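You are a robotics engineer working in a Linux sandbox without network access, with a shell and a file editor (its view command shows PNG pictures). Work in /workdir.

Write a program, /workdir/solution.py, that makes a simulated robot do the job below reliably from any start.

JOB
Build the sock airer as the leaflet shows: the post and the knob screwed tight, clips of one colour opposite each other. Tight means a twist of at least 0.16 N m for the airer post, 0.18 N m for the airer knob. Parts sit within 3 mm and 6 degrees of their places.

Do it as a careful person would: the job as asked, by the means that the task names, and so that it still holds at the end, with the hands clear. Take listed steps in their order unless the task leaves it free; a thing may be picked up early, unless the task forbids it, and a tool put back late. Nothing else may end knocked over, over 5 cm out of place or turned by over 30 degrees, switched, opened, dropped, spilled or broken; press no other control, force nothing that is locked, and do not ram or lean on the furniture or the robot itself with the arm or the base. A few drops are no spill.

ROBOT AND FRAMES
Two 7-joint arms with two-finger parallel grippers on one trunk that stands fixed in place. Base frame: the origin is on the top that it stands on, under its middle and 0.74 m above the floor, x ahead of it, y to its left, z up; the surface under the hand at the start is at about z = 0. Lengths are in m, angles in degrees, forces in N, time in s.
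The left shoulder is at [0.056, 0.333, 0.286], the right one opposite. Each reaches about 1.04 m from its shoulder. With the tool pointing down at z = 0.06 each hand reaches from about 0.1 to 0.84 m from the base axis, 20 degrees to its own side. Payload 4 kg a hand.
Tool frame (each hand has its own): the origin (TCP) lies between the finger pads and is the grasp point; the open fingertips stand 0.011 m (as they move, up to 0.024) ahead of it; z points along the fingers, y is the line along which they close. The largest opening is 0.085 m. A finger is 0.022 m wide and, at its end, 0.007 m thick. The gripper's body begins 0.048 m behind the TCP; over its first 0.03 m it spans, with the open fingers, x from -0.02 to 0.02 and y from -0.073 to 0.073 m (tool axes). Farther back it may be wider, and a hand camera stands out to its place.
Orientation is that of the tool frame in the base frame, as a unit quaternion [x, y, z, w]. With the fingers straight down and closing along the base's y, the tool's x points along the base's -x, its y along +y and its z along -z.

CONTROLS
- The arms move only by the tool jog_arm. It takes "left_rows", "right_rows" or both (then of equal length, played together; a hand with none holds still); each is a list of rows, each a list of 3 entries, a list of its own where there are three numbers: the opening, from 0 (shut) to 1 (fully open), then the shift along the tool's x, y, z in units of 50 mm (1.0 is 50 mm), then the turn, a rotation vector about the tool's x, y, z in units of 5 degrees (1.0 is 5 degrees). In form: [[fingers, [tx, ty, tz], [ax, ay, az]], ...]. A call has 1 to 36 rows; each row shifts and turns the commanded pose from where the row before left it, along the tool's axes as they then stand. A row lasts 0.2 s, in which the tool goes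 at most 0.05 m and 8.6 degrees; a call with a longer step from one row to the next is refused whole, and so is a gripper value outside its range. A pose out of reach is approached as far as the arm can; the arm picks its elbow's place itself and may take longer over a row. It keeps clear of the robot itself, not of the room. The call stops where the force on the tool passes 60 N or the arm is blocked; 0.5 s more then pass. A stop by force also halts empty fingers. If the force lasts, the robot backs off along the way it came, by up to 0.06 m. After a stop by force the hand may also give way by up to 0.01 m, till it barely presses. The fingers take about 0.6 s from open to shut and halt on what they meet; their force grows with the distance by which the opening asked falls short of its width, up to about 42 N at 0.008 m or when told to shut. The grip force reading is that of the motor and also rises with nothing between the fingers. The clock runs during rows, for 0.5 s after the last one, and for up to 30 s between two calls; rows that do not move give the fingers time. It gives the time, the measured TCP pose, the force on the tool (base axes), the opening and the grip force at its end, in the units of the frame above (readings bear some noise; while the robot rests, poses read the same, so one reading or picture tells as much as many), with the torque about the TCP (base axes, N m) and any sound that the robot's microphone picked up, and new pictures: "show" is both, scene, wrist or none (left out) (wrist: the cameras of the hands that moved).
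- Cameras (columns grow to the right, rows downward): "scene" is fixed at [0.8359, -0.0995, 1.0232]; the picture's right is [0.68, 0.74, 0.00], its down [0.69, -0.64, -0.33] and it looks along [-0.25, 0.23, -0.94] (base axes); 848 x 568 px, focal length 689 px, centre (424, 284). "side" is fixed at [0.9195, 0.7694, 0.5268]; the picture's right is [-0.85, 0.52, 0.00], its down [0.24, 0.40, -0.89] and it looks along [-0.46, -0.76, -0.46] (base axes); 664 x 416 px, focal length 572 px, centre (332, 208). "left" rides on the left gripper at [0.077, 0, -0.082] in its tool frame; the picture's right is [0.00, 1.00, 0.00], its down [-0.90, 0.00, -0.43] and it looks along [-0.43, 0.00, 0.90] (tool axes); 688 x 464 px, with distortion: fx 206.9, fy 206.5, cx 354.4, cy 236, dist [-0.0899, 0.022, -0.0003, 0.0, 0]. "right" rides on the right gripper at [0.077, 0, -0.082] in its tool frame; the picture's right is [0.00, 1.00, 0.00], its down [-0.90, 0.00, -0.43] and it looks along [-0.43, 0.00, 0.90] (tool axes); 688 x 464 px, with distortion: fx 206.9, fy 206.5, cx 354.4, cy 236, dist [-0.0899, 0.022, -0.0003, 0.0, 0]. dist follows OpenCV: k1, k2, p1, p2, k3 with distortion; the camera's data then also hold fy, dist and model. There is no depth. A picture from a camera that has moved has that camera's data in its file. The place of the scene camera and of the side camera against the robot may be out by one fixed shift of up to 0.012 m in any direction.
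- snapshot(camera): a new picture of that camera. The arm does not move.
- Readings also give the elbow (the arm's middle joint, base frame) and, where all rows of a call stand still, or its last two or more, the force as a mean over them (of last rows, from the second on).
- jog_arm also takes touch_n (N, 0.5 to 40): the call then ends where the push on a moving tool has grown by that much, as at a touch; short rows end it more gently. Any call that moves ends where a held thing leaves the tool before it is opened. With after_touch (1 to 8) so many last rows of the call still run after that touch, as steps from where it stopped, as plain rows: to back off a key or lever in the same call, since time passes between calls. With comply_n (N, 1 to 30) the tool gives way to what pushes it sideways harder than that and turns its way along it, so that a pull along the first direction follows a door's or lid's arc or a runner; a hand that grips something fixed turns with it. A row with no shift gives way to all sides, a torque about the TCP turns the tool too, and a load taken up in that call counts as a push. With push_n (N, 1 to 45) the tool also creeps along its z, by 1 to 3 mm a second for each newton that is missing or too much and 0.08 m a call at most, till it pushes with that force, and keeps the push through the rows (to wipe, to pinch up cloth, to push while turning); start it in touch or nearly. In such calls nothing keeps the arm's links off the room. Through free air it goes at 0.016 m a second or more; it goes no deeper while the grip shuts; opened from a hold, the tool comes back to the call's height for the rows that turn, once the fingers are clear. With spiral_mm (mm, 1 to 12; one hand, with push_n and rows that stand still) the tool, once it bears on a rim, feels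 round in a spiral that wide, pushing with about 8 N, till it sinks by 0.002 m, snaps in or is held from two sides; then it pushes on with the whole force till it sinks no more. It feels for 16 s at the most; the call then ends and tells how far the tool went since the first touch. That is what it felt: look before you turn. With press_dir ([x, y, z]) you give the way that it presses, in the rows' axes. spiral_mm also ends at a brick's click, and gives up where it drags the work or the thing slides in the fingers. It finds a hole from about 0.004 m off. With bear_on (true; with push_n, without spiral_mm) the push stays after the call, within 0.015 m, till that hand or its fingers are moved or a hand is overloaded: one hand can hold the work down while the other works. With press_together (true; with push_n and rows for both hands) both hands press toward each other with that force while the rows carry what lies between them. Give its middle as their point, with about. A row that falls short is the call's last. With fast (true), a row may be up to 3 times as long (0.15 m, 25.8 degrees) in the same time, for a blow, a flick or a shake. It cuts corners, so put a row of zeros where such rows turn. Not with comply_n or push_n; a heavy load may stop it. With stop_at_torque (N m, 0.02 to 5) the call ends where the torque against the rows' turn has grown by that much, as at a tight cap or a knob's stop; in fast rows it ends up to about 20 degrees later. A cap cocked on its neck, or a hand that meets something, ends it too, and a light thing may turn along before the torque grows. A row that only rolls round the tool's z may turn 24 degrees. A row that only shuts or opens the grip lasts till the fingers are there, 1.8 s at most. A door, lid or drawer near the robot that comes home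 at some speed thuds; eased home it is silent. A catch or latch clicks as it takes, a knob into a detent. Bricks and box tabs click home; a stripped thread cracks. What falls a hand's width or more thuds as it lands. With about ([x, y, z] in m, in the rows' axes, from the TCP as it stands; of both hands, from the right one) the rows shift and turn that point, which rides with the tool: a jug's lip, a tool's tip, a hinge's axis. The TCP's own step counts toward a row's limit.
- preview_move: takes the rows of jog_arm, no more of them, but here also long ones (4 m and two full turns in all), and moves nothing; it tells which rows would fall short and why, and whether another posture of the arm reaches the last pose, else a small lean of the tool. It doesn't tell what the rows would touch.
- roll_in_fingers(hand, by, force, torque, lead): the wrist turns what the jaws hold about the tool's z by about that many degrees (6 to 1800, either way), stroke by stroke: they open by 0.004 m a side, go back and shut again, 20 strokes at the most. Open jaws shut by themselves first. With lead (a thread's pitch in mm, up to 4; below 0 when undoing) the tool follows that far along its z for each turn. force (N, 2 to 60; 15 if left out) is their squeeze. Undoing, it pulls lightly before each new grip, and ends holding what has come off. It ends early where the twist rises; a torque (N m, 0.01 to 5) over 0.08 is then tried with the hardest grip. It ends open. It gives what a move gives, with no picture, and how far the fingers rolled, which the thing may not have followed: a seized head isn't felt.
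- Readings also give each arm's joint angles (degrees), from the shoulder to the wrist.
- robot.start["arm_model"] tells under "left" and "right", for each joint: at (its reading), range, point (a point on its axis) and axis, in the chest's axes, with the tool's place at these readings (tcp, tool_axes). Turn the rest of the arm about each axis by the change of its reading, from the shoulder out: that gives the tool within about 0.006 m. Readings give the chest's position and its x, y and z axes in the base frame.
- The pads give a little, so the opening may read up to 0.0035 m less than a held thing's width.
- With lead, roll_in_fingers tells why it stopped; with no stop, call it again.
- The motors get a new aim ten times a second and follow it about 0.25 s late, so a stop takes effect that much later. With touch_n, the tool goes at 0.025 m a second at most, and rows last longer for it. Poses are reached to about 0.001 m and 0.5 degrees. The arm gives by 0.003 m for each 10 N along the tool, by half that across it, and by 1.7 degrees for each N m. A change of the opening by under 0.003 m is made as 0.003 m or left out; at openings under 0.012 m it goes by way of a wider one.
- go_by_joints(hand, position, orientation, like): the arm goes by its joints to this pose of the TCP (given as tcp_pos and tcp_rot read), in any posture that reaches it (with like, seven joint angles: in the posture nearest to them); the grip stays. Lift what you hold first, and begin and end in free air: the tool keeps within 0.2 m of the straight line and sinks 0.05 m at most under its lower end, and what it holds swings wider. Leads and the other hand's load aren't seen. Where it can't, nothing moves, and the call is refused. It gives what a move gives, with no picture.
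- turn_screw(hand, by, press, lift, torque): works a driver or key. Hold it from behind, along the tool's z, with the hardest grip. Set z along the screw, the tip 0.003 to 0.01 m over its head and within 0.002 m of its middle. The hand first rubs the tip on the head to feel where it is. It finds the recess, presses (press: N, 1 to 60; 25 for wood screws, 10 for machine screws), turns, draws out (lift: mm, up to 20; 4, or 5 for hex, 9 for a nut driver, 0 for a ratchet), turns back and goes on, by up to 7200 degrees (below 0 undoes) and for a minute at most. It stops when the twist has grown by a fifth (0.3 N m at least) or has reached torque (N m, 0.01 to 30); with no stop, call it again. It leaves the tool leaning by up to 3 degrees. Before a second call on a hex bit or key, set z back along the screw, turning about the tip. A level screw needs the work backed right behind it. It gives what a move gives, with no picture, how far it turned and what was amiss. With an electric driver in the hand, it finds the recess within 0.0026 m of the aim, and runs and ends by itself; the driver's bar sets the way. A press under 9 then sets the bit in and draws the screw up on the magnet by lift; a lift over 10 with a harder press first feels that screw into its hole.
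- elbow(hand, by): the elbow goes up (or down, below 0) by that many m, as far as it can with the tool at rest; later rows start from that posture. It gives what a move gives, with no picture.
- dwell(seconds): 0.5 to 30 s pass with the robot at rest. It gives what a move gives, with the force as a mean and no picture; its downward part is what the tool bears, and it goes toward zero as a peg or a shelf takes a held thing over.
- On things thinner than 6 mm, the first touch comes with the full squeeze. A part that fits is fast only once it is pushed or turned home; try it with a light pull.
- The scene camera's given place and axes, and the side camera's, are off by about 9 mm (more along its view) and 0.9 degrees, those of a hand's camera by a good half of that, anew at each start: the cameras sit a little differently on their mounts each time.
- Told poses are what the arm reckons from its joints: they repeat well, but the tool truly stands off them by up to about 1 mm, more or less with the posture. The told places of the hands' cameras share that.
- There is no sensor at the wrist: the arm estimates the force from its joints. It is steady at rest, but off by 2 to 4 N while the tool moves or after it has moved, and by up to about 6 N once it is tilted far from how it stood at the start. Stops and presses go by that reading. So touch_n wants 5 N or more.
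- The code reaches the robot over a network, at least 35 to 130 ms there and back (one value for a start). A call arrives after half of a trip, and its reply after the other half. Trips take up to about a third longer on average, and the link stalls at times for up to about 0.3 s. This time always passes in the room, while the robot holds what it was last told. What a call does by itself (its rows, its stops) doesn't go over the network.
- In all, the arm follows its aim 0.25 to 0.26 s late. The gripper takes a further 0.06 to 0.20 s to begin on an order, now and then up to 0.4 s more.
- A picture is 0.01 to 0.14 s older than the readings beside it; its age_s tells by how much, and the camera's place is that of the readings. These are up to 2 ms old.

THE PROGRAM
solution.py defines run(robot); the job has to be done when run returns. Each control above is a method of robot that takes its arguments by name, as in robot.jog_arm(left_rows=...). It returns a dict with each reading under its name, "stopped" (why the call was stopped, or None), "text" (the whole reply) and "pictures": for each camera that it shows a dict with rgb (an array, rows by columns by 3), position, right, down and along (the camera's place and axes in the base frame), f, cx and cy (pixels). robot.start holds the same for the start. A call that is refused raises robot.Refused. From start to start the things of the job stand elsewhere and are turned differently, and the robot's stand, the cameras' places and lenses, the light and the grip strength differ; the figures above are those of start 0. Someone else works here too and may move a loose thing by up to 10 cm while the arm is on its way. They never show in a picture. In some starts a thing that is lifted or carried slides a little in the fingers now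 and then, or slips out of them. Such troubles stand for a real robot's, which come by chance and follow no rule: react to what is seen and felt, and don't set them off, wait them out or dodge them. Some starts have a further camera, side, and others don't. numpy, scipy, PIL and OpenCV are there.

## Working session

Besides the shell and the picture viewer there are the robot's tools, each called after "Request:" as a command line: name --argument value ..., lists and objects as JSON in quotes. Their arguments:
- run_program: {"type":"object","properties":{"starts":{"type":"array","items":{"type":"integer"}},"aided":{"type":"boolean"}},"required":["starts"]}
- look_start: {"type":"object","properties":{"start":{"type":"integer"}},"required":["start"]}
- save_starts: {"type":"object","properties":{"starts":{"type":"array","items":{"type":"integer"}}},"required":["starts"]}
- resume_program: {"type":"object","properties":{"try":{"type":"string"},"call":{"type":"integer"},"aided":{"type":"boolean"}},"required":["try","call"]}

Start 0 reads:
time: 0.0
left_tcp_pos: [0.4294, 0.3329, 0.2526]
left_tcp_rot: [0.0, 1.0, 0.0, 0.001]
left_force: [-0.1, 0.0, 0.1]
left_torque: [0.0, -0.02, -0.01]
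left_width: 0.0851
left_grip_force: 0.2
left_joint angles: [-53.3, 33.7, -81.6, 102.3, 34.7, 75.1, 143.3]
left_elbow: [0.1879, 0.5191, 0.639]
right_tcp_pos: [0.5356, -0.0917, 0.2415]
right_tcp_rot: [0.0, 1.0, 0.0, 0.0]
right_force: [-0.2, -0.1, 0.3]
right_torque: [0.0, -0.03, 0.0]
right_width: 0.0851
right_grip_force: 0.1
right_joint angles: [11.0, 36.2, -28.7, 72.2, 17.1, 75.6, 140.9]
right_elbow: [0.303, -0.2891, 0.627]
chest position: [-0.0001, -0.0, 0.2858]
chest axes: [[1.0, 0.0, 0.0], [0.0, 1.0, 0.0], [0.0, 0.0, 1.0]]
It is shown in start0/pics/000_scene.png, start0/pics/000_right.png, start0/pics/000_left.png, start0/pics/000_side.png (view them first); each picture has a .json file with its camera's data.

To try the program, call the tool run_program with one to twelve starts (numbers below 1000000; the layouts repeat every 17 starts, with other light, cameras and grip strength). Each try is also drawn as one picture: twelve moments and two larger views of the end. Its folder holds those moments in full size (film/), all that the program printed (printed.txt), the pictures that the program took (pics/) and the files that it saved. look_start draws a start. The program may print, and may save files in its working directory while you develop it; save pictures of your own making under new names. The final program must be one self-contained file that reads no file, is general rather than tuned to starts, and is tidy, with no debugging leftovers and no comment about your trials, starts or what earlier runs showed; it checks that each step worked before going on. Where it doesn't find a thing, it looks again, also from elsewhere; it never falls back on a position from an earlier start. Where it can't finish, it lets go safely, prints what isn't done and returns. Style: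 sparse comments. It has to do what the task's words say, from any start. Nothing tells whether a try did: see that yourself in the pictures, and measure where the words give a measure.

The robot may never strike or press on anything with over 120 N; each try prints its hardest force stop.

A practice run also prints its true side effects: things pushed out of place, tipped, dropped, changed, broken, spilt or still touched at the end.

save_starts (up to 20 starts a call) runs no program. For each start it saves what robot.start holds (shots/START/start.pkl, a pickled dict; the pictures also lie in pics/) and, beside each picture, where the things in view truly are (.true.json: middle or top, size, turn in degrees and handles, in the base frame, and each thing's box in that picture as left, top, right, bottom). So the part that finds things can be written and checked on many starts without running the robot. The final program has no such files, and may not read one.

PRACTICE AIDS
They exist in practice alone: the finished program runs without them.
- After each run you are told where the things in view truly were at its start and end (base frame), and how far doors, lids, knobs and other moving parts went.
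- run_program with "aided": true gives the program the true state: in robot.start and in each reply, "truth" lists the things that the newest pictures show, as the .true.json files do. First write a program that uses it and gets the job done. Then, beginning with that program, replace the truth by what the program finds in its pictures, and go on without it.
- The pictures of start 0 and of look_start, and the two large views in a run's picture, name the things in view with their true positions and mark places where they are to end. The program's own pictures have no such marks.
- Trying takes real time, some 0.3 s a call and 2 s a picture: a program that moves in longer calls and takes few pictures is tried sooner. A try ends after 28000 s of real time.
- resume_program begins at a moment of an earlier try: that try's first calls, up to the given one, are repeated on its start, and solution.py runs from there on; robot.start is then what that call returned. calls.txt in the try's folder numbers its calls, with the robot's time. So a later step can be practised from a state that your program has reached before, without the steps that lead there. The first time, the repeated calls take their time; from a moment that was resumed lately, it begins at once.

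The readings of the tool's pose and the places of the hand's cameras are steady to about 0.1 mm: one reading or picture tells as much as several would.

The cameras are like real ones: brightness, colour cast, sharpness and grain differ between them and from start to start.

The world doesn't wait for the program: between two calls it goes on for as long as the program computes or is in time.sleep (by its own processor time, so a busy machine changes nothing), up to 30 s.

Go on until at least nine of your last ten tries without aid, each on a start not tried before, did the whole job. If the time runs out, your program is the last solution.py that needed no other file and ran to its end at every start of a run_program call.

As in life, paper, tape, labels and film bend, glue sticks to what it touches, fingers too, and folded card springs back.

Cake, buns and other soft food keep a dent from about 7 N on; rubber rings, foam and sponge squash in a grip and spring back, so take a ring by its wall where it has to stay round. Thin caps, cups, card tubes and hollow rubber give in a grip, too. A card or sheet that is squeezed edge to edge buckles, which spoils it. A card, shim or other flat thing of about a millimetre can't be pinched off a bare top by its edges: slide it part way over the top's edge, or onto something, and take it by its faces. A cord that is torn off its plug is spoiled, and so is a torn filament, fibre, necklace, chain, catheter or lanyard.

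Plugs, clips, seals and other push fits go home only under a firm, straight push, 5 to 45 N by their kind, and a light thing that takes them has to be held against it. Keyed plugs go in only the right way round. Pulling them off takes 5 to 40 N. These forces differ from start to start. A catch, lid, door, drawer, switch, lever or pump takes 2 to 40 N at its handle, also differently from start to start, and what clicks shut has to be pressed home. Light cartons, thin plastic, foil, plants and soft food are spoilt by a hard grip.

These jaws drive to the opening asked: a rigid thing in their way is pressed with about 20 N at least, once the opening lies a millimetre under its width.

```bash
cd /workdir; ls -laR . | head -50; cat start0/pics/*.json; nproc; free -g; python3 -c "import cv2, scipy, numpy; print(cv2.__version__, scipy.__version__, numpy.__version__)"; pip list 2>/dev/null
```

```text
.:
total 16
drwxr-xr-x  4 agent agent 4096 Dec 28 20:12 .
drwxr-xr-x 22 root  root  4096 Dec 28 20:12 ..
drwxr-xr-x  2 agent agent 4096 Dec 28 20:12 pics
drwxr-xr-x  3 agent agent 4096 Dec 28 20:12 start0

./pics:
total 8
drwxr-xr-x 2 agent agent 4096 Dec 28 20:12 .
drwxr-xr-x 4 agent agent 4096 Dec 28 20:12 ..

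./start0:
total 12
drwxr-xr-x 3 agent agent 4096 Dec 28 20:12 .
drwxr-xr-x 4 agent agent 4096 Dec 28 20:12 ..
drwxr-xr-x 2 agent agent 4096 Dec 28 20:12 pics

./start0/pics:
total 2032
drwxr-xr-x 2 agent agent   4096 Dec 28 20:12 .
drwxr-xr-x 3 agent agent   4096 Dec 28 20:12 ..
-rw-r--r-- 1 agent agent    271 Jan  1  1970 000_left.json
-rw-r--r-- 1 agent agent 477839 Jan  1  1970 000_left.png
-rw-r--r-- 1 agent agent    271 Jan  1  1970 000_right.json
-rw-r--r-- 1 agent agent 403730 Jan  1  1970 000_right.png
-rw-r--r-- 1 agent agent    197 Jan  1  1970 000_scene.json
-rw-r--r-- 1 agent agent 684540 Jan  1  1970 000_scene.png
-rw-r--r-- 1 agent agent    198 Jan  1  1970 000_side.json
-rw-r--r-- 1 agent agent 479930 Jan  1  1970 000_side.png
{"position": [0.3526, 0.333, 0.3334], "right": [-0.0008, 1.0, -0.0021], "down": [0.9011, 0.0017, 0.4335], "along": [0.4335, -0.0016, -0.9011], "f": 206.9, "cx": 354.4, "cy": 236.0, "fy": 206.5, "dist": [-0.0899, 0.022, -0.0003, 0.0, 0], "model": "radial", "age_s": 0.102}{"position": [0.4594, -0.0917, 0.3234], "right": [-0.0017, 1.0, -0.0014], "down": [0.9015, 0.0021, 0.433], "along": [0.433, -0.0004, -0.9015], "f": 206.9, "cx": 354.4, "cy": 236.0, "fy": 206.5, "dist": [-0.0899, 0.022, -0.0003, 0.0, 0], "model": "radial", "age_s": 0.102}{"position": [0.8359, -0.0995, 1.0232], "right": [0.6762, 0.7367, 0.0], "down": [0.6944, -0.6373, -0.3342], "along": [-0.2462, 0.226, -0.9425], "f": 688.8, "cx": 424.0, "cy": 284.0, "age_s": 0.109}{"position": [0.9195, 0.7694, 0.5268], "right": [-0.8533, 0.5215, 0.0], "down": [0.2422, 0.3962, -0.8856], "along": [-0.4619, -0.7557, -0.4644], "f": 571.5, "cx": 332.0, "cy": 208.0, "age_s": 0.109}2
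               total        used        free      shared  buff/cache   available
Mem:               3           0           3           0           0           3
Swap:              0           0           0
4.12.0 1.16.1 2.3.5
```

View /workdir/start0/pics/000_scene.png

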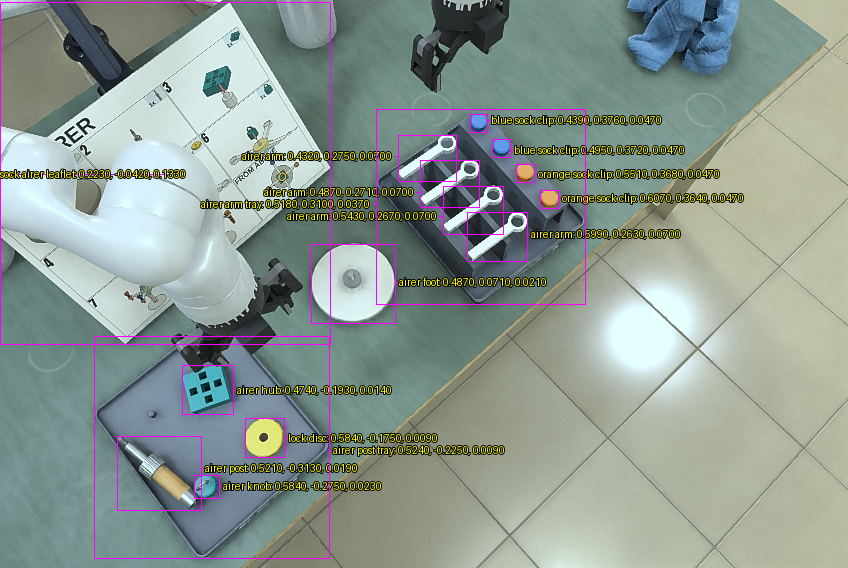

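View /workdir/start0/pics/000_right.png

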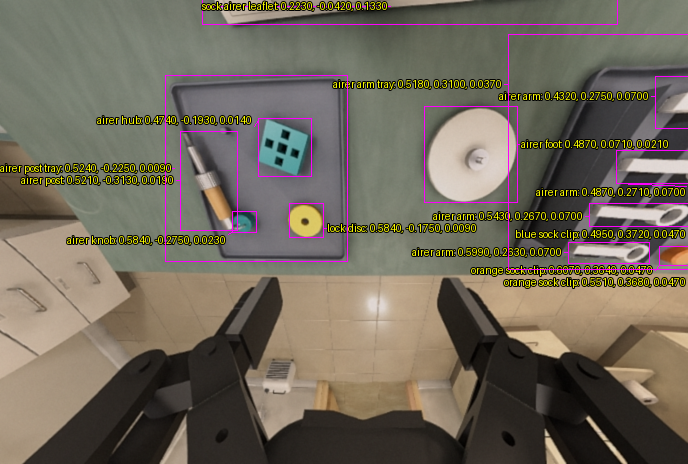

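View /workdir/start0/pics/000_left.png

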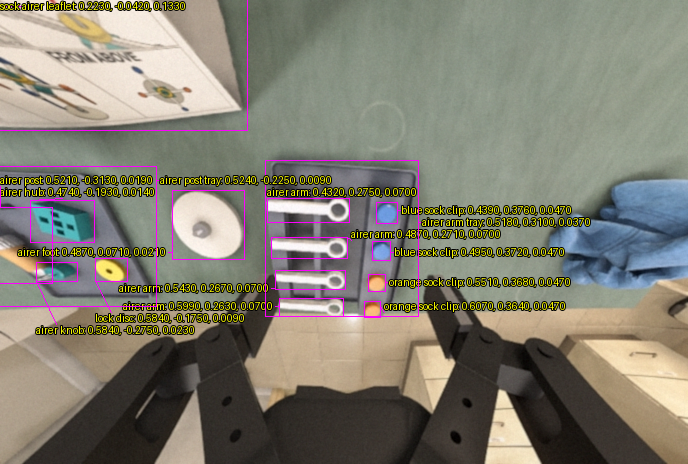

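View /workdir/start0/pics/000_side.png

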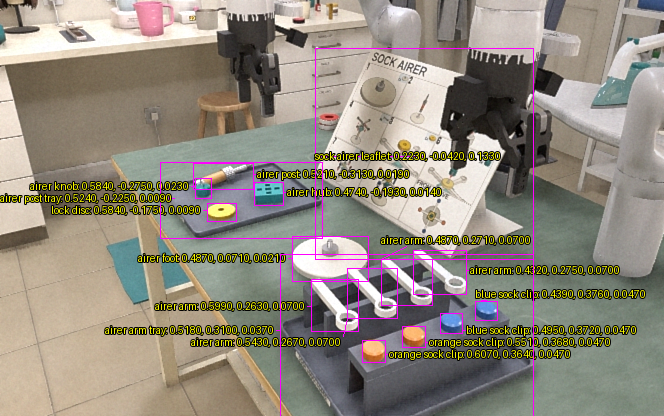

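Request:
save_starts --starts '[0,1,2,3,4,5,6,7,8,9,10,11,12,13,14,15,16]'

```text
shots/0: start.pkl, pics/000_scene.true.json, pics/000_right.true.json, pics/000_left.true.json, pics/000_side.true.json
shots/1: start.pkl, pics/000_scene.true.json, pics/000_right.true.json, pics/000_left.true.json, pics/000_side.true.json
shots/2: start.pkl, pics/000_scene.true.json, pics/000_right.true.json, pics/000_left.true.json, pics/000_side.true.json
shots/3: start.pkl, pics/000_scene.true.json, pics/000_right.true.json, pics/000_left.true.json, pics/000_side.true.json
shots/4: start.pkl, pics/000_scene.true.json, pics/000_right.true.json, pics/000_left.true.json, pics/000_side.true.json
shots/5: start.pkl, pics/000_scene.true.json, pics/000_right.true.json, pics/000_left.true.json, pics/000_side.true.json
shots/6: start.pkl, pics/000_scene.true.json, pics/000_right.true.json, pics/000_left.true.json, pics/000_side.true.json
shots/7: start.pkl, pics/000_scene.true.json, pics/000_right.true.json, pics/000_left.true.json, pics/000_side.true.json
shots/8: start.pkl, pics/000_scene.true.json, pics/000_right.true.json, pics/000_left.true.json, pics/000_side.true.json
shots/9: start.pkl, pics/000_scene.true.json, pics/000_right.true.json, pics/000_left.true.json, pics/000_side.true.json
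shots/10: start.pkl, pics/000_scene.true.json, pics/000_right.true.json, pics/000_left.true.json, pics/000_side.true.json
shots/11: start.pkl, pics/000_scene.true.json, pics/000_right.true.json, pics/000_left.true.json, pics/000_side.true.json
shots/12: start.pkl, pics/000_scene.true.json, pics/000_right.true.json, pics/000_left.true.json, pics/000_side.true.json
shots/13: start.pkl, pics/000_scene.true.json, pics/000_right.true.json, pics/000_left.true.json, pics/000_side.true.json
shots/14: start.pkl, pics/000_scene.true.json, pics/000_right.true.json, pics/000_left.true.json, pics/000_side.true.json
shots/15: start.pkl, pics/000_scene.true.json, pics/000_right.true.json, pics/000_left.true.json, pics/000_side.true.json
shots/16: start.pkl, pics/000_scene.true.json, pics/000_right.true.json, pics/000_left.true.json, pics/000_side.true.json
```

```bash
cd /workdir; ls shots/0 shots/0/pics; cat shots/0/pics/000_scene.true.json; python3 -c "
import pickle
d=pickle.load(open('shots/0/start.pkl','rb'))
for k,v in d.items():
    if k=='pictures':
        for c,p in v.items(): print(c,{a:(b if a!='rgb' else b.shape) for a,b in p.items()})
    else: print(k,v)
"
```

```text
shots/0:
pics
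start.pkl

shots/0/pics:
000_left.json
000_left.png
000_left.true.json
000_right.json
000_right.png
000_right.true.json
000_scene.json
000_scene.png
000_scene.true.json
000_side.json
000_side.png
000_side.true.json
{"time_s": 0.0, "things": [{"name": "airer foot", "centre": [0.487, 0.071, 0.021], "size": [0.128, 0.128, 0.042], "yaw": 154.0, "tilt": 0, "foot_top_z": [0.0, 0.042], "box": [311, 244, 395, 323]}, {"name": "airer hub", "centre": [0.474, -0.193, 0.014], "size": [0.056, 0.056, 0.02], "yaw": -112.0, "tilt": 0, "foot_top_z": [0.004, 0.024], "box": [182, 365, 233, 414]}, {"name": "airer arm", "centre": [0.599, 0.263, 0.07], "size": [0.105, 0.028, 0.028], "yaw": 86.0, "tilt": 0, "foot_top_z": [0.056, 0.084], "box": [467, 212, 527, 261]}, {"name": "orange sock clip", "centre": [0.607, 0.364, 0.047], "size": [0.026, 0.026, 0.078], "yaw": 86.0, "tilt": 0, "foot_top_z": [0.008, 0.086], "box": [540, 190, 558, 208]}, {"name": "airer arm", "centre": [0.543, 0.267, 0.07], "size": [0.105, 0.028, 0.028], "yaw": 86.0, "tilt": 0, "foot_top_z": [0.056, 0.084], "box": [443, 186, 503, 234]}, {"name": "blue sock clip", "centre": [0.495, 0.372, 0.047], "size": [0.026, 0.026, 0.078], "yaw": 86.0, "tilt": 0, "foot_top_z": [0.008, 0.086], "box": [492, 139, 510, 157]}, {"name": "airer arm", "centre": [0.487, 0.271, 0.07], "size": [0.105, 0.028, 0.028], "yaw": 86.0, "tilt": 0, "foot_top_z": [0.056, 0.084], "box": [420, 160, 479, 207]}, {"name": "orange sock clip", "centre": [0.551, 0.368, 0.047], "size": [0.026, 0.026, 0.078], "yaw": 86.0, "tilt": 0, "foot_top_z": [0.008, 0.086], "box": [516, 164, 534, 182]}, {"name": "airer arm", "centre": [0.432, 0.275, 0.07], "size": [0.105, 0.028, 0.028], "yaw": 86.0, "tilt": 0, "foot_top_z": [0.056, 0.084], "box": [398, 135, 456, 181]}, {"name": "blue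 sock clip", "centre": [0.439, 0.376, 0.047], "size": [0.026, 0.026, 0.078], "yaw": 86.0, "tilt": 0, "foot_top_z": [0.008, 0.086], "box": [470, 114, 487, 132]}, {"name": "lock disc", "centre": [0.584, -0.175, 0.009], "size": [0.054, 0.054, 0.01], "yaw": 90.0, "tilt": 0, "foot_top_z": [0.004, 0.014], "box": [245, 418, 284, 457]}, {"name": "airer post", "centre": [0.521, -0.313, 0.019], "size": [0.03, 0.03, 0.144], "yaw": 11.0, "tilt": 87, "foot_top_z": [0.0, 0.038], "box": [117, 436, 201, 510]}, {"name": "airer knob", "centre": [0.584, -0.275, 0.023], "size": [0.03, 0.03, 0.039], "yaw": 90.0, "tilt": 0, "foot_top_z": [0.004, 0.043], "box": [194, 475, 219, 498]}, {"name": "airer arm tray", "centre": [0.518, 0.31, 0.037], "size": [0.228, 0.268, 0.074], "yaw": 86.0, "tilt": 0, "foot_top_z": [0.0, 0.074], "box": [376, 109, 585, 304]}, {"name": "airer post tray", "centre": [0.524, -0.225, 0.009], "size": [0.228, 0.268, 0.017], "yaw": 90.0, "tilt": 0, "foot_top_z": [0.0, 0.017], "box": [94, 336, 329, 558]}, {"name": "sock airer leaflet", "centre": [0.223, -0.042, 0.133], "size": [0.42, 0.193, 0.265], "yaw": 94.0, "tilt": 0, "foot_top_z": [0.0, 0.265], "box": [0, 2, 330, 344]}]}stopped None
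text time: 0.0
left_tcp_pos: [0.4294, 0.3329, 0.2526]
left_tcp_rot: [0.0, 1.0, 0.0, 0.001]
left_force: [-0.1, 0.0, 0.1]
left_torque: [0.0, -0.02, -0.01]
left_width: 0.0851
left_grip_force: 0.2
left_joint angles: [-53.3, 33.7, -81.6, 102.3, 34.7, 75.1, 143.3]
left_elbow: [0.1879, 0.5191, 0.639]
right_tcp_pos: [0.5356, -0.0917, 0.2415]
right_tcp_rot: [0.0, 1.0, 0.0, 0.0]
right_force: [-0.2, -0.1, 0.3]
right_torque: [0.0, -0.03, 0.0]
right_width: 0.0851
right_grip_force: 0.1
right_joint angles: [11.0, 36.2, -28.7, 72.2, 17.1, 75.6, 140.9]
right_elbow: [0.303, -0.2891, 0.627]
chest position: [-0.0001, -0.0, 0.2858]
chest axes: [[1.0, 0.0, 0.0], [0.0, 1.0, 0.0], [0.0, 0.0, 1.0]]
time 0.0
left_tcp_pos [0.4294, 0.3329, 0.2526]
left_tcp_rot [0.0, 1.0, 0.0, 0.001]
left_force [-0.1, 0.0, 0.1]
left_torque [0.0, -0.02, -0.01]
left_width 0.0851
left_grip_force 0.2
left_joint angles [-53.3, 33.7, -81.6, 102.3, 34.7, 75.1, 143.3]
left_elbow [0.1879, 0.5191, 0.639]
right_tcp_pos [0.5356, -0.0917, 0.2415]
right_tcp_rot [0.0, 1.0, 0.0, 0.0]
right_force [-0.2, -0.1, 0.3]
right_torque [0.0, -0.03, 0.0]
right_width 0.0851
right_grip_force 0.1
right_joint angles [11.0, 36.2, -28.7, 72.2, 17.1, 75.6, 140.9]
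right_elbow [0.303, -0.2891, 0.627]
chest position [-0.0001, -0.0, 0.2858]
chest axes [[1.0, 0.0, 0.0], [0.0, 1.0, 0.0], [0.0, 0.0, 1.0]]
scene {'position': array([ 0.8359, -0.0995,  1.0232]), 'right': array([0.6762, 0.7367, 0.    ]), 'down': array([ 0.6944, -0.6373, -0.3342]), 'along': array([-0.2462,  0.226 , -0.9425]), 'f': 688.8, 'cx': 424.0, 'cy': 284.0, 'age_s': 0.109, 'rgb': (568, 848, 3)}
right {'position': array([ 0.4594, -0.0917,  0.3234]), 'right': array([-0.0017,  1.    , -0.0014]), 'down': array([0.9015, 0.0021, 0.433 ]), 'along': array([ 4.330e-01, -4.000e-04, -9.015e-01]), 'f': 206.9, 'cx': 354.4, 'cy': 236.0, 'fy': 206.5, 'dist': array([-0.0899,  0.022 , -0.0003,  0.    ,  0.    ]), 'model': 'radial', 'age_s': 0.102, 'rgb': (464, 688, 3)}
left {'position': array([0.3526, 0.333 , 0.3334]), 'right': array([-8.0e-04,  1.0e+00, -2.1e-03]), 'down': array([0.9011, 0.0017, 0.4335]), 'along': array([ 0.4335, -0.0016, -0.9011]), 'f': 206.9, 'cx': 354.4, 'cy': 236.0, 'fy': 206.5, 'dist': array([-0.0899,  0.022 , -0.0003,  0.    ,  0.    ]), 'model': 'radial', 'age_s': 0.102, 'rgb': (464, 688, 3)}
side {'position': array([0.9195, 0.7694, 0.5268]), 'right': array([-0.8533,  0.5215,  0.    ]), 'down': array([ 0.2422,  0.3962, -0.8856]), 'along': array([-0.4619, -0.7557, -0.4644]), 'f': 571.5, 'cx': 332.0, 'cy': 208.0, 'age_s': 0.109, 'rgb': (416, 664, 3)}
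arm_model {'left': {'at': [-53.27, 33.71, -81.56, 102.27, 34.65, 75.06, 143.32], 'range': [[-175.0, 175.0], [-126.0, 126.0], [-175.0, 175.0], [2.0, 145.0], [-175.0, 175.0], [-117.0, 117.0], [-175.0, 175.0]], 'point': [[0.06, 0.33, -0.1283], [0.0557, 0.3332, 0.0], [0.1204, 0.4306, 0.175], [0.1879, 0.5194, 0.3535], [0.3471, 0.3944, 0.3036], [0.4291, 0.3332, 0.2764], [0.4293, 0.333, 0.109]], 'axis': [[0.0, 0.0, -1.0], [-0.8015, 0.598, 0.0], [0.3319, 0.4449, 0.8318], [0.3744, 0.7472, -0.549], [0.7755, -0.577, -0.2564], [0.5971, 0.8022, 0.0007], [0.0015, -0.0003, -1.0]], 'slides': [False, False, False, False, False, False, False], 'tcp': [0.4295, 0.3329, -0.0331], 'tool_axes': [[-1.0, -0.0002, -0.0015], [-0.0002, 1.0, -0.0003], [0.0015, -0.0003, -1.0]]}, 'right': {'at': [10.96, 36.21, -28.71, 72.25, 17.05, 75.63, 140.9], 'range': [[-175.0, 175.0], [-126.0, 126.0], [-175.0, 175.0], [2.0, 145.0], [-175.0, 175.0], [-117.0, 117.0], [-175.0, 175.0]], 'point': [[0.06, -0.33, -0.1283], [0.061, -0.3353, 0.0], [0.1842, -0.3179, 0.1698], [0.3028, -0.2893, 0.3413], [0.4559, -0.1568, 0.2916], [0.5354, -0.0919, 0.2654], [0.5355, -0.0917, 0.0979]], 'axis': [[0.0, 0.0, 1.0], [-0.1901, 0.9818, 0.0], [-0.58, -0.1123, -0.8069], [-0.5472, 0.7874, 0.2837], [-0.7516, -0.6115, 0.2475], [-0.6312, 0.7756, -0.0004], [-0.0008, -0.0001, 1.0]], 'slides': [False, False, False, False, False, False, False], 'tcp': [0.5356, -0.0917, -0.0441], 'tool_axes': [[-1.0, -0.0006, -0.0008], [-0.0006, 1.0, 0.0001], [0.0008, 0.0001, -1.0]]}}
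```

```bash
cd /workdir; mkdir -p view; cat > mont.py <<'E'
import sys, cv2, numpy as np
def mont(files, out, cols=2, scale=1.0):
    ims=[cv2.imread(f) if isinstance(f,str) else f for f in files]
    h=max(i.shape[0] for i in ims); w=max(i.shape[1] for i in ims)
    rows=(len(ims)+cols-1)//cols
    M=np.zeros((rows*h,cols*w,3),np.uint8)
    for k,i in enumerate(ims):
        M[(k//cols)*h:(k//cols)*h+i.shape[0],(k%cols)*w:(k%cols)*w+i.shape[1]]=i
    if scale!=1: M=cv2.resize(M,None,fx=scale,fy=scale,interpolation=cv2.INTER_AREA if scale<1 else cv2.INTER_CUBIC)
    cv2.imwrite(out,M)
if __name__=='__main__':
    mont(sys.argv[4:],sys.argv[1],int(sys.argv[2]),float(sys.argv[3]))
E
python3 mont.py view/a.png 3 0.75 shots/{0,1,2,3,4,5,6,7,8}/pics/000_scene.png
python3 mont.py view/b.png 3 0.75 shots/{9,10,11,12,13,14,15,16}/pics/000_scene.png
python3 - <<'E'
import json,pickle
for s in range(17):
    t=json.load(open(f'shots/{s}/pics/000_scene.true.json'))['things']
    d=pickle.load(open(f'shots/{s}/start.pkl','rb'))
    print('==',s,d['left_tcp_pos'],d['right_tcp_pos'],d['chest position'],list(d['pictures']), d['pictures']['scene']['position'])
    print('; '.join(f"{x['name'].replace('airer ','').replace(' sock','')} {x['centre']} {x['yaw']:.0f}" for x in sorted(t,key=lambda x:x['name']) if x['name'] not in('airer arm',) and 'clip' not in x['name']))
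E
```

```text
== 0 [0.4294, 0.3329, 0.2526] [0.5356, -0.0917, 0.2415] [-0.0001, -0.0, 0.2858] ['scene', 'right', 'left', 'side'] [ 0.8359 -0.0995  1.0232]
arm tray [0.518, 0.31, 0.037] 86; foot [0.487, 0.071, 0.021] 154; hub [0.474, -0.193, 0.014] -112; knob [0.584, -0.275, 0.023] 90; post [0.521, -0.313, 0.019] 11; post tray [0.524, -0.225, 0.009] 90; lock disc [0.584, -0.175, 0.009] 90; sock leaflet [0.223, -0.042, 0.133] 94
== 1 [0.4568, 0.2943, 0.3457] [0.4252, -0.1764, 0.3228] [-0.0002, 0.0, 0.2857] ['scene', 'right', 'left', 'side'] [0.7602 0.1855 1.0436]
arm tray [0.522, 0.219, 0.037] 89; foot [0.462, -0.037, 0.021] -161; hub [0.466, -0.299, 0.014] 88; knob [0.593, -0.373, 0.019] -122; post [0.476, -0.433, 0.019] -20; post tray [0.524, -0.351, 0.009] 88; lock disc [0.555, -0.305, 0.009] 65; sock leaflet [0.214, 0.023, 0.133] 95
== 2 [0.5547, 0.4271, 0.2504] [0.4461, -0.1132, 0.3177] [-0.0002, 0.0001, 0.2858] ['scene', 'right', 'left', 'side'] [0.7423 0.1102 1.002 ]
arm tray [0.477, 0.28, 0.037] 91; foot [0.461, -0.013, 0.021] -174; hub [0.414, -0.225, 0.014] 90; knob [0.534, -0.325, 0.023] 90; post [0.485, -0.285, 0.019] 109; post tray [0.474, -0.275, 0.009] 90; lock disc [0.534, -0.225, 0.009] 90; sock leaflet [0.2, 0.005, 0.133] 82
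== 3 [0.4103, 0.2066, 0.3399] [0.4431, -0.1229, 0.3389] [-0.0, 0.0002, 0.2858] ['scene', 'right', 'left', 'side'] [ 5.8800e-01 -1.0000e-03  1.0522e+00]
arm tray [0.524, 0.225, 0.037] 90; foot [0.469, -0.014, 0.021] -152; hub [0.467, -0.287, 0.014] 117; knob [0.595, -0.35, 0.019] -124; post [0.48, -0.404, 0.019] 156; post tray [0.526, -0.326, 0.009] 83; lock disc [0.597, -0.267, 0.009] 175; sock leaflet [0.216, 0.008, 0.133] 83
== 4 [0.3191, 0.7164, 0.2757] [0.458, -0.0361, 0.2431] [0.0002, -0.0001, 0.2858] ['scene', 'right', 'left', 'side'] [0.8012 0.0234 1.1665]Traceback (most recent call last):
  File "<stdin>", line 6, in <module>
  File "<stdin>", line 6, in <genexpr>
KeyError: 'yaw'
```

View /workdir/view/a.png

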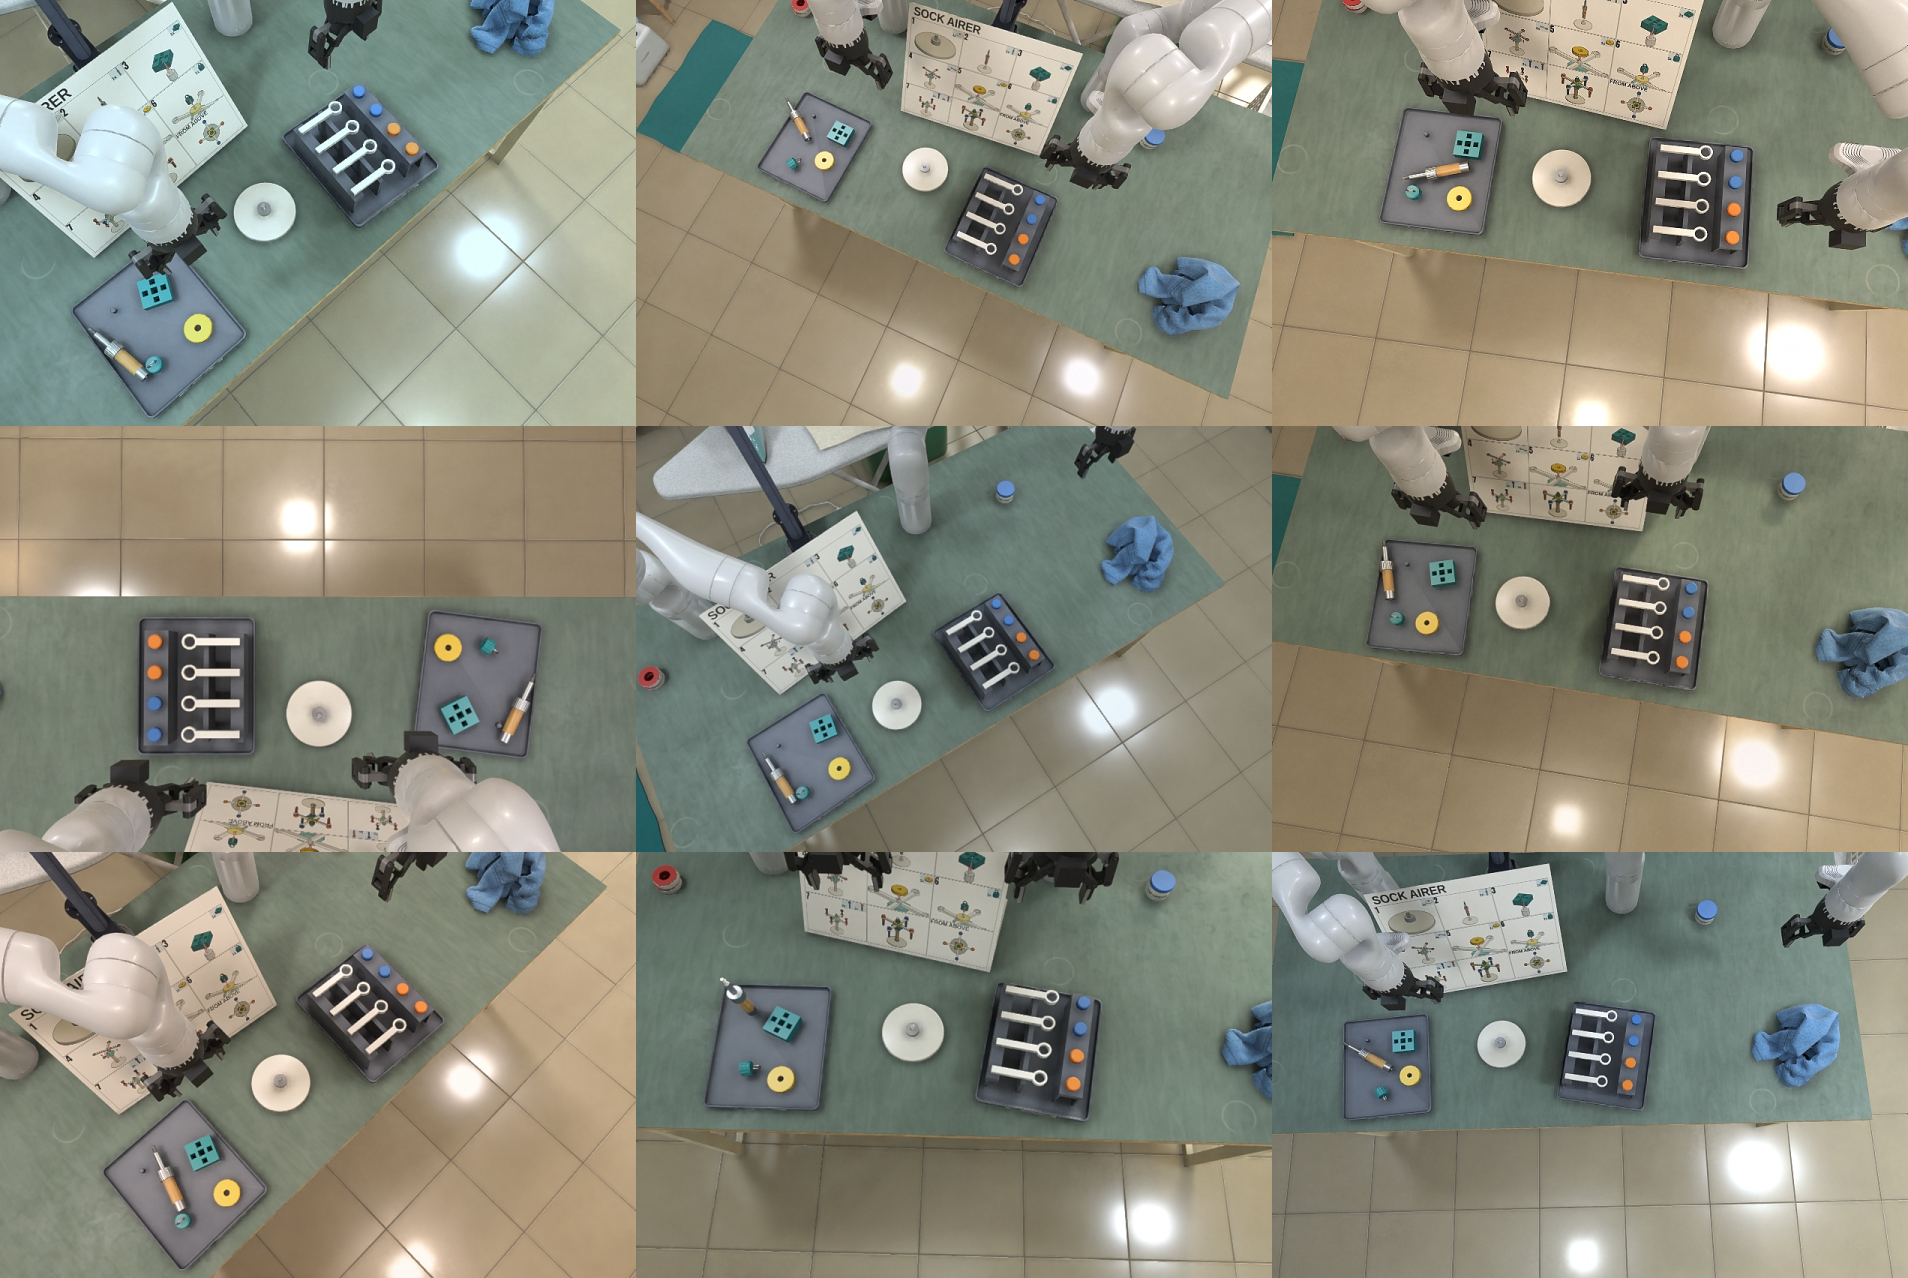

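View /workdir/view/b.png

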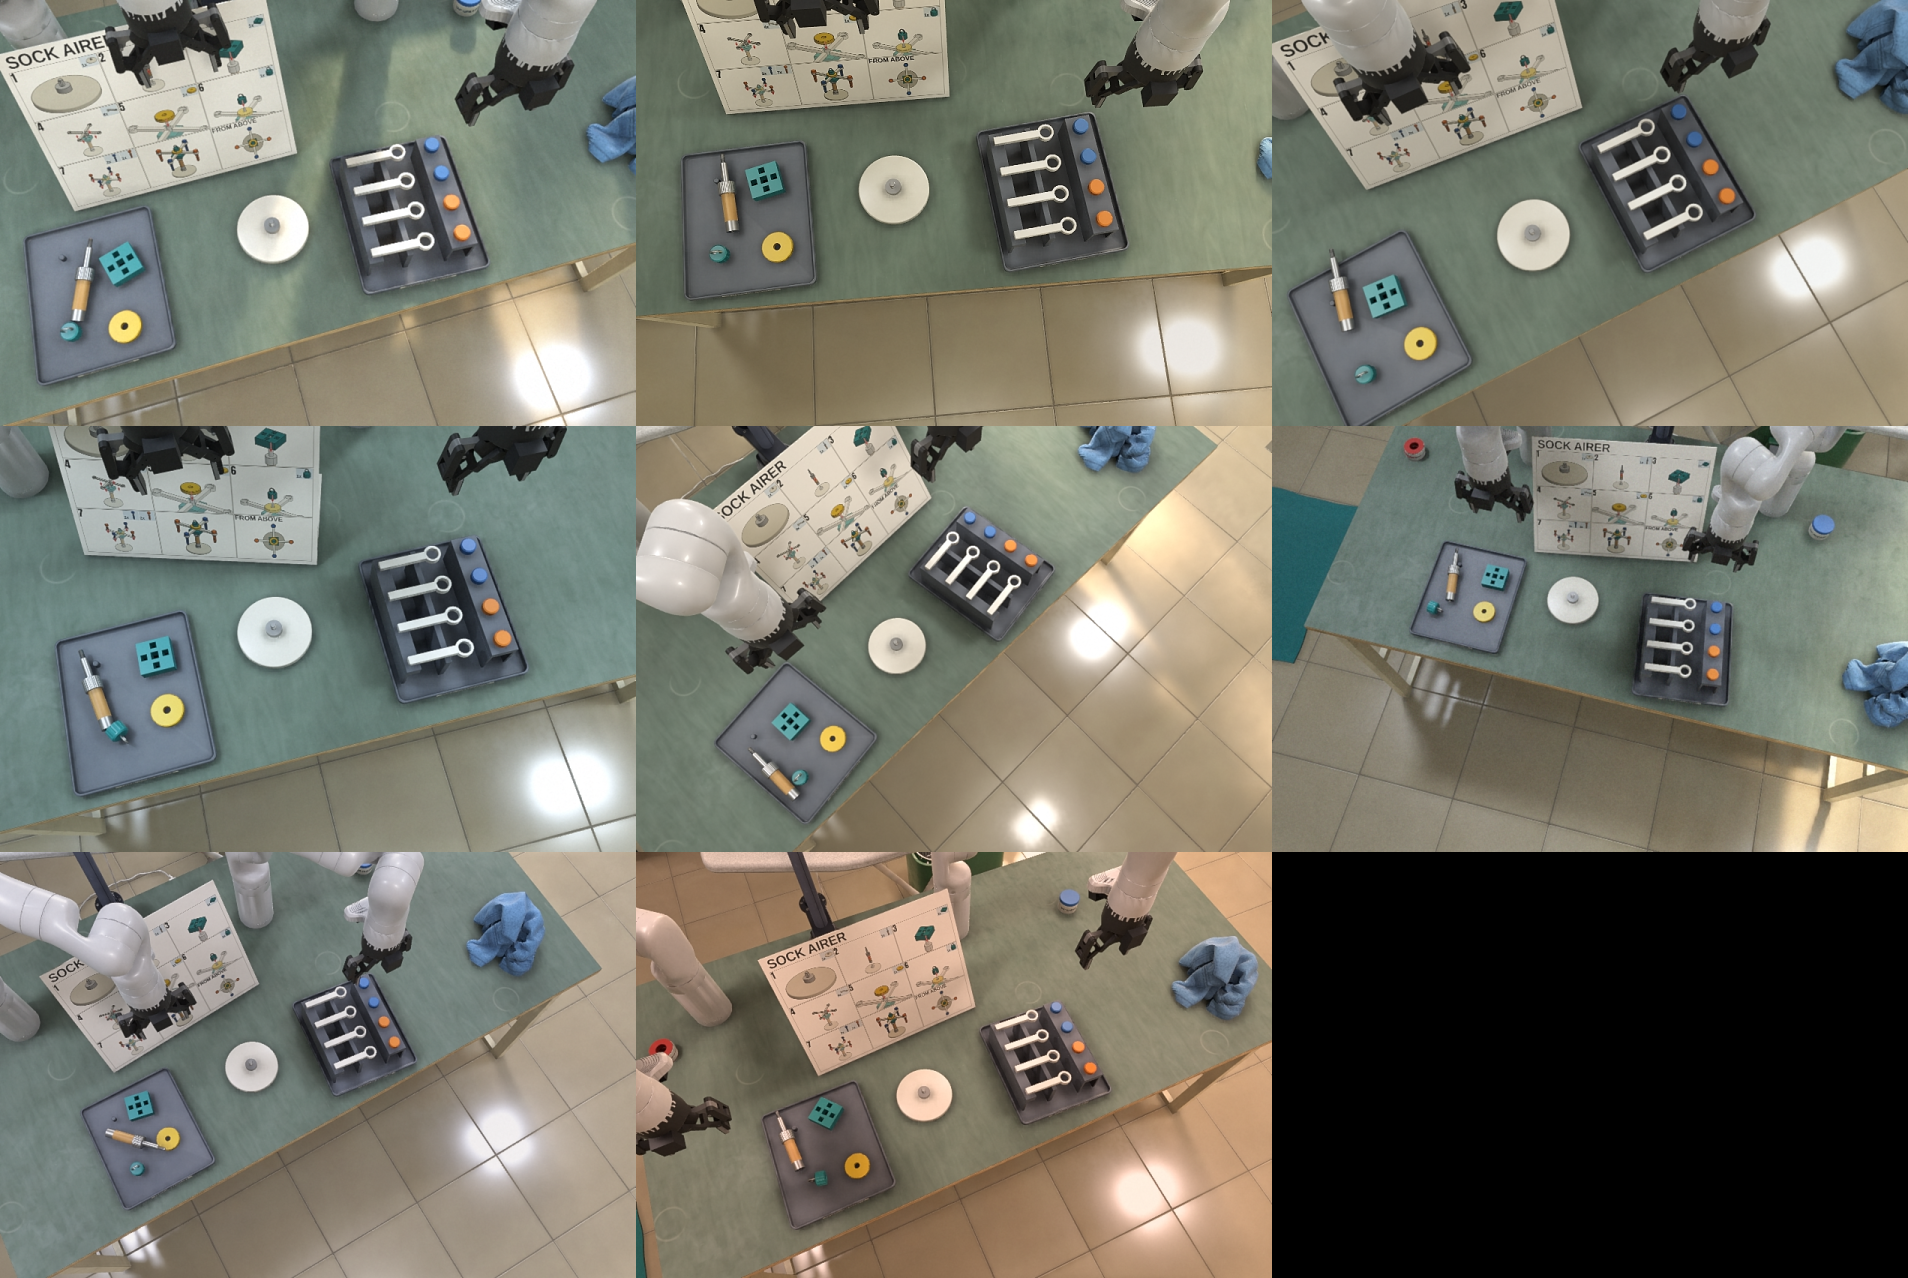

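```bash
cd /workdir; python3 - <<'E'
import json,pickle
for s in range(17):
    T={}
    for c in ['scene','left','right','side']:
        try: t=json.load(open(f'shots/{s}/pics/000_{c}.true.json'))['things']
        except: continue
        for x in t: T[(x['name'],tuple(x.get('centre',x.get('top',[]))))]=x
    t=list(T.values())
    d=pickle.load(open(f'shots/{s}/start.pkl','rb'))
    print('==',s,d['left_tcp_pos'],d['right_tcp_pos'],list(d['pictures']))
    print('; '.join(f"{x['name'].replace('airer ','').replace(' sock','')} {x.get('centre')} y{x.get('yaw')} t{x.get('tilt')}" for x in sorted(t,key=lambda x:x['name']) if x['name'] not in('airer arm',) and 'clip' not in x['name']))
E
python3 - <<'E'
import cv2,numpy as np
a=cv2.imread('/workdir/shots/9/pics/000_scene.png')[0:300,0:420]
b=cv2.imread('/workdir/shots/14/pics/000_scene.png')[0:200,330:610]
cv2.imwrite('/workdir/view/a.png',cv2.resize(a,None,fx=3.5,fy=3.5,interpolation=cv2.INTER_CUBIC))
E
python3 mont.py view/b.png 3 1 shots/{1,2,3,4,5,6,7,8,9}/pics/000_side.png
```

```text
== 0 [0.4294, 0.3329, 0.2526] [0.5356, -0.0917, 0.2415] ['scene', 'right', 'left', 'side']
arm tray [0.518, 0.31, 0.037] y86.0 t0; foot [0.487, 0.071, 0.021] y154.0 t0; hub [0.474, -0.193, 0.014] y-112.0 t0; knob [0.584, -0.275, 0.023] y90.0 t0; post [0.521, -0.313, 0.019] y11.0 t87; post tray [0.524, -0.225, 0.009] y90.0 t0; lock disc [0.584, -0.175, 0.009] y90.0 t0; sock leaflet [0.223, -0.042, 0.133] y94.0 t0
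== 1 [0.4568, 0.2943, 0.3457] [0.4252, -0.1764, 0.3228] ['scene', 'right', 'left', 'side']
arm tray [0.522, 0.219, 0.037] y89.0 t0; foot [0.462, -0.037, 0.021] y-161.0 t0; hub [0.466, -0.299, 0.014] y88.0 t0; knob [0.593, -0.373, 0.019] y-122.0 t90; post [0.476, -0.433, 0.019] y-20.0 t87; post tray [0.524, -0.351, 0.009] y88.0 t0; lock disc [0.555, -0.305, 0.009] y65.0 t0; sock leaflet [0.214, 0.023, 0.133] y95.0 t0
== 2 [0.5547, 0.4271, 0.2504] [0.4461, -0.1132, 0.3177] ['scene', 'right', 'left', 'side']
arm tray [0.477, 0.28, 0.037] y91.0 t0; foot [0.461, -0.013, 0.021] y-174.0 t0; hub [0.414, -0.225, 0.014] y90.0 t0; knob [0.534, -0.325, 0.023] y90.0 t0; post [0.485, -0.285, 0.019] y109.0 t87; post tray [0.474, -0.275, 0.009] y90.0 t0; lock disc [0.534, -0.225, 0.009] y90.0 t0; sock leaflet [0.2, 0.005, 0.133] y82.0 t0
== 3 [0.4103, 0.2066, 0.3399] [0.4431, -0.1229, 0.3389] ['scene', 'right', 'left', 'side']
arm tray [0.524, 0.225, 0.037] y90.0 t0; foot [0.469, -0.014, 0.021] y-152.0 t0; hub [0.467, -0.287, 0.014] y117.0 t0; knob [0.595, -0.35, 0.019] y-124.0 t90; post [0.48, -0.404, 0.019] y156.0 t87; post tray [0.526, -0.326, 0.009] y83.0 t0; lock disc [0.597, -0.267, 0.009] y175.0 t0; sock leaflet [0.216, 0.008, 0.133] y83.0 t0
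== 4 [0.3191, 0.7164, 0.2757] [0.458, -0.0361, 0.2431] ['scene', 'right', 'left', 'side']
foot [0.528, 0.013, 0.021] y95.0 t0; hub [0.489, -0.175, 0.014] y-7.0 t0; knob [0.602, -0.285, 0.023] y94.0 t0; post [0.541, -0.32, 0.019] y7.0 t87; post tray [0.539, -0.238, 0.009] y94.0 t0; blue pyjama top [0.496, 0.829, 0.035] yNone tNone; lock disc [0.596, -0.185, 0.009] y94.0 t0; sock leaflet [0.219, -0.047, 0.133] y99.0 t0
== 5 [0.3819, 0.2568, 0.3102] [0.4484, -0.0977, 0.2847] ['scene', 'right', 'left', 'side']
arm tray [0.524, 0.325, 0.037] y90.0 t0; foot [0.516, 0.008, 0.021] y156.0 t0; hub [0.478, -0.19, 0.014] y-162.0 t0; knob [0.602, -0.272, 0.023] y94.0 t0; post [0.491, -0.322, 0.019] y18.0 t87; post tray [0.538, -0.227, 0.009] y94.0 t0; lock disc [0.601, -0.202, 0.009] y103.0 t0; sock leaflet [0.201, 0.05, 0.133] y92.0 t0
== 6 [0.4652, 0.4124, 0.3217] [0.4556, -0.0605, 0.2419] ['scene', 'right', 'left', 'side']
arm tray [0.522, 0.318, 0.037] y87.0 t0; foot [0.508, 0.057, 0.021] y172.0 t0; hub [0.508, -0.162, 0.014] y-18.0 t0; knob [0.584, -0.275, 0.023] y90.0 t0; post [0.497, -0.245, 0.019] y-15.0 t87; post tray [0.524, -0.225, 0.009] y90.0 t0; lock disc [0.603, -0.178, 0.009] y-31.0 t0; sock leaflet [0.246, -0.022, 0.133] y84.0 t0
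== 7 [0.3944, 0.2367, 0.3468] [0.3693, -0.071, 0.3275] ['scene', 'right', 'left', 'side']
arm tray [0.518, 0.278, 0.037] y80.0 t0; foot [0.488, 0.015, 0.021] y64.0 t0; hub [0.481, -0.253, 0.014] y66.0 t0; knob [0.577, -0.301, 0.019] y101.0 t90; post [0.449, -0.325, 0.076] y90.0 t0; post tray [0.524, -0.275, 0.009] y90.0 t0; lock disc [0.597, -0.243, 0.009] y96.0 t0; sock leaflet [0.205, -0.011, 0.133] y78.0 t0
== 8 [0.3347, 0.7056, 0.2732] [0.4374, -0.1405, 0.2584] ['scene', 'right', 'left', 'side']
foot [0.477, -0.005, 0.021] y-97.0 t0; hub [0.466, -0.261, 0.014] y94.0 t0; knob [0.609, -0.305, 0.019] y38.0 t90; post [0.504, -0.353, 0.019] y61.0 t87; post tray [0.529, -0.306, 0.009] y94.0 t0; blue pyjama top [0.496, 0.779, 0.035] yNone tNone; lock disc [0.557, -0.243, 0.009] y116.0 t0; sock leaflet [0.214, -0.05, 0.133] y99.0 t0
== 9 [0.5168, 0.3409, 0.2754] [0.3685, -0.0761, 0.3322] ['scene', 'right', 'left', 'side']
arm tray [0.532, 0.233, 0.037] y87.0 t0; foot [0.497, -0.007, 0.021] y-103.0 t0; hub [0.491, -0.275, 0.014] y-162.0 t0; knob [0.584, -0.375, 0.023] y90.0 t0; post [0.501, -0.341, 0.019] y-18.0 t87; post tray [0.524, -0.325, 0.009] y90.0 t0; lock disc [0.599, -0.288, 0.009] y-103.0 t0; sock leaflet [0.266, -0.136, 0.133] y90.0 t0
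== 10 [0.4667, 0.3971, 0.2507] [0.3759, -0.0205, 0.3392] ['scene', 'right', 'left', 'side']
arm tray [0.531, 0.316, 0.037] y96.0 t0; foot [0.508, 0.032, 0.021] y-63.0 t0; hub [0.476, -0.198, 0.014] y-166.0 t0; knob [0.604, -0.279, 0.023] y93.0 t0; post [0.494, -0.264, 0.019] y93.0 t87; post tray [0.541, -0.232, 0.009] y93.0 t0; lock disc [0.598, -0.179, 0.009] y93.0 t0; sock leaflet [0.238, -0.064, 0.133] y91.0 t0
== 11 [0.4591, 0.2899, 0.26] [0.3665, -0.0851, 0.3471] ['scene', 'right', 'left', 'side']
arm tray [0.524, 0.225, 0.037] y90.0 t0; foot [0.507, -0.031, 0.021] y-9.0 t0; hub [0.493, -0.303, 0.014] y-3.0 t0; knob [0.597, -0.381, 0.023] y93.0 t0; post [0.447, -0.367, 0.019] y64.0 t87; lock disc [0.592, -0.281, 0.009] y93.0 t0; sock leaflet [0.217, -0.048, 0.133] y86.0 t0
== 12 [0.447, 0.382, 0.2971] [0.3757, -0.0071, 0.3362] ['scene', 'right', 'left', 'side']
arm tray [0.522, 0.351, 0.037] y90.0 t0; foot [0.482, 0.066, 0.021] y-65.0 t0; hub [0.481, -0.137, 0.014] y91.0 t0; knob [0.6, -0.211, 0.019] y34.0 t90; post [0.512, -0.243, 0.019] y11.0 t87; post tray [0.542, -0.186, 0.009] y91.0 t0; lock disc [0.575, -0.134, 0.009] y56.0 t0; sock leaflet [0.222, -0.007, 0.133] y73.0 t0
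== 13 [0.4314, 0.1595, 0.3379] [0.4887, -0.2374, 0.3184] ['scene', 'right', 'left', 'side']
arm tray [0.532, 0.166, 0.037] y99.0 t0; foot [0.528, -0.095, 0.021] y163.0 t0; hub [0.499, -0.369, 0.014] y-84.0 t0; knob [0.6, -0.428, 0.023] y98.0 t0; post [0.554, -0.462, 0.019] y3.0 t87; post tray [0.534, -0.388, 0.009] y98.0 t0; lock disc [0.586, -0.329, 0.009] y98.0 t0; sock leaflet [0.223, 0.0, 0.133] y93.0 t0
== 14 [0.4232, 0.1803, 0.2514] [0.4743, -0.2661, 0.3498] ['scene', 'right', 'left', 'side']
arm tray [0.532, 0.173, 0.037] y96.0 t0; foot [0.474, -0.12, 0.021] y176.0 t0; hub [0.464, -0.325, 0.014] y90.0 t0; knob [0.583, -0.439, 0.019] y82.0 t90; post [0.481, -0.43, 0.019] y11.0 t87; post tray [0.524, -0.375, 0.009] y90.0 t0; lock disc [0.559, -0.325, 0.009] y-30.0 t0; sock leaflet [0.232, -0.062, 0.133] y100.0 t0
== 15 [0.4696, 0.4155, 0.2794] [0.3757, -0.0153, 0.2989] ['scene', 'right', 'left', 'side']
arm tray [0.487, 0.38, 0.037] y84.0 t0; foot [0.441, 0.117, 0.021] y54.0 t0; hub [0.401, -0.16, 0.014] y-11.0 t0; knob [0.534, -0.225, 0.023] y90.0 t0; post [0.475, -0.2, 0.019] y-136.0 t87; post tray [0.474, -0.175, 0.009] y90.0 t0; lock disc [0.504, -0.135, 0.009] y-107.0 t0; sock leaflet [0.175, 0.02, 0.133] y95.0 t0
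== 16 [0.4521, 0.4976, 0.2477] [0.4987, -0.3351, 0.2473] ['scene', 'right', 'left', 'side']
arm tray [0.521, 0.364, 0.037] y87.0 t0; foot [0.49, 0.07, 0.021] y-45.0 t0; hub [0.445, -0.15, 0.014] y41.0 t0; knob [0.579, -0.212, 0.019] y-101.0 t90; post [0.472, -0.244, 0.019] y4.0 t87; post tray [0.524, -0.175, 0.009] y90.0 t0; lock disc [0.584, -0.125, 0.009] y90.0 t0; tap grease tub [0.12, 0.66, 0.02] y70.0 t0
```

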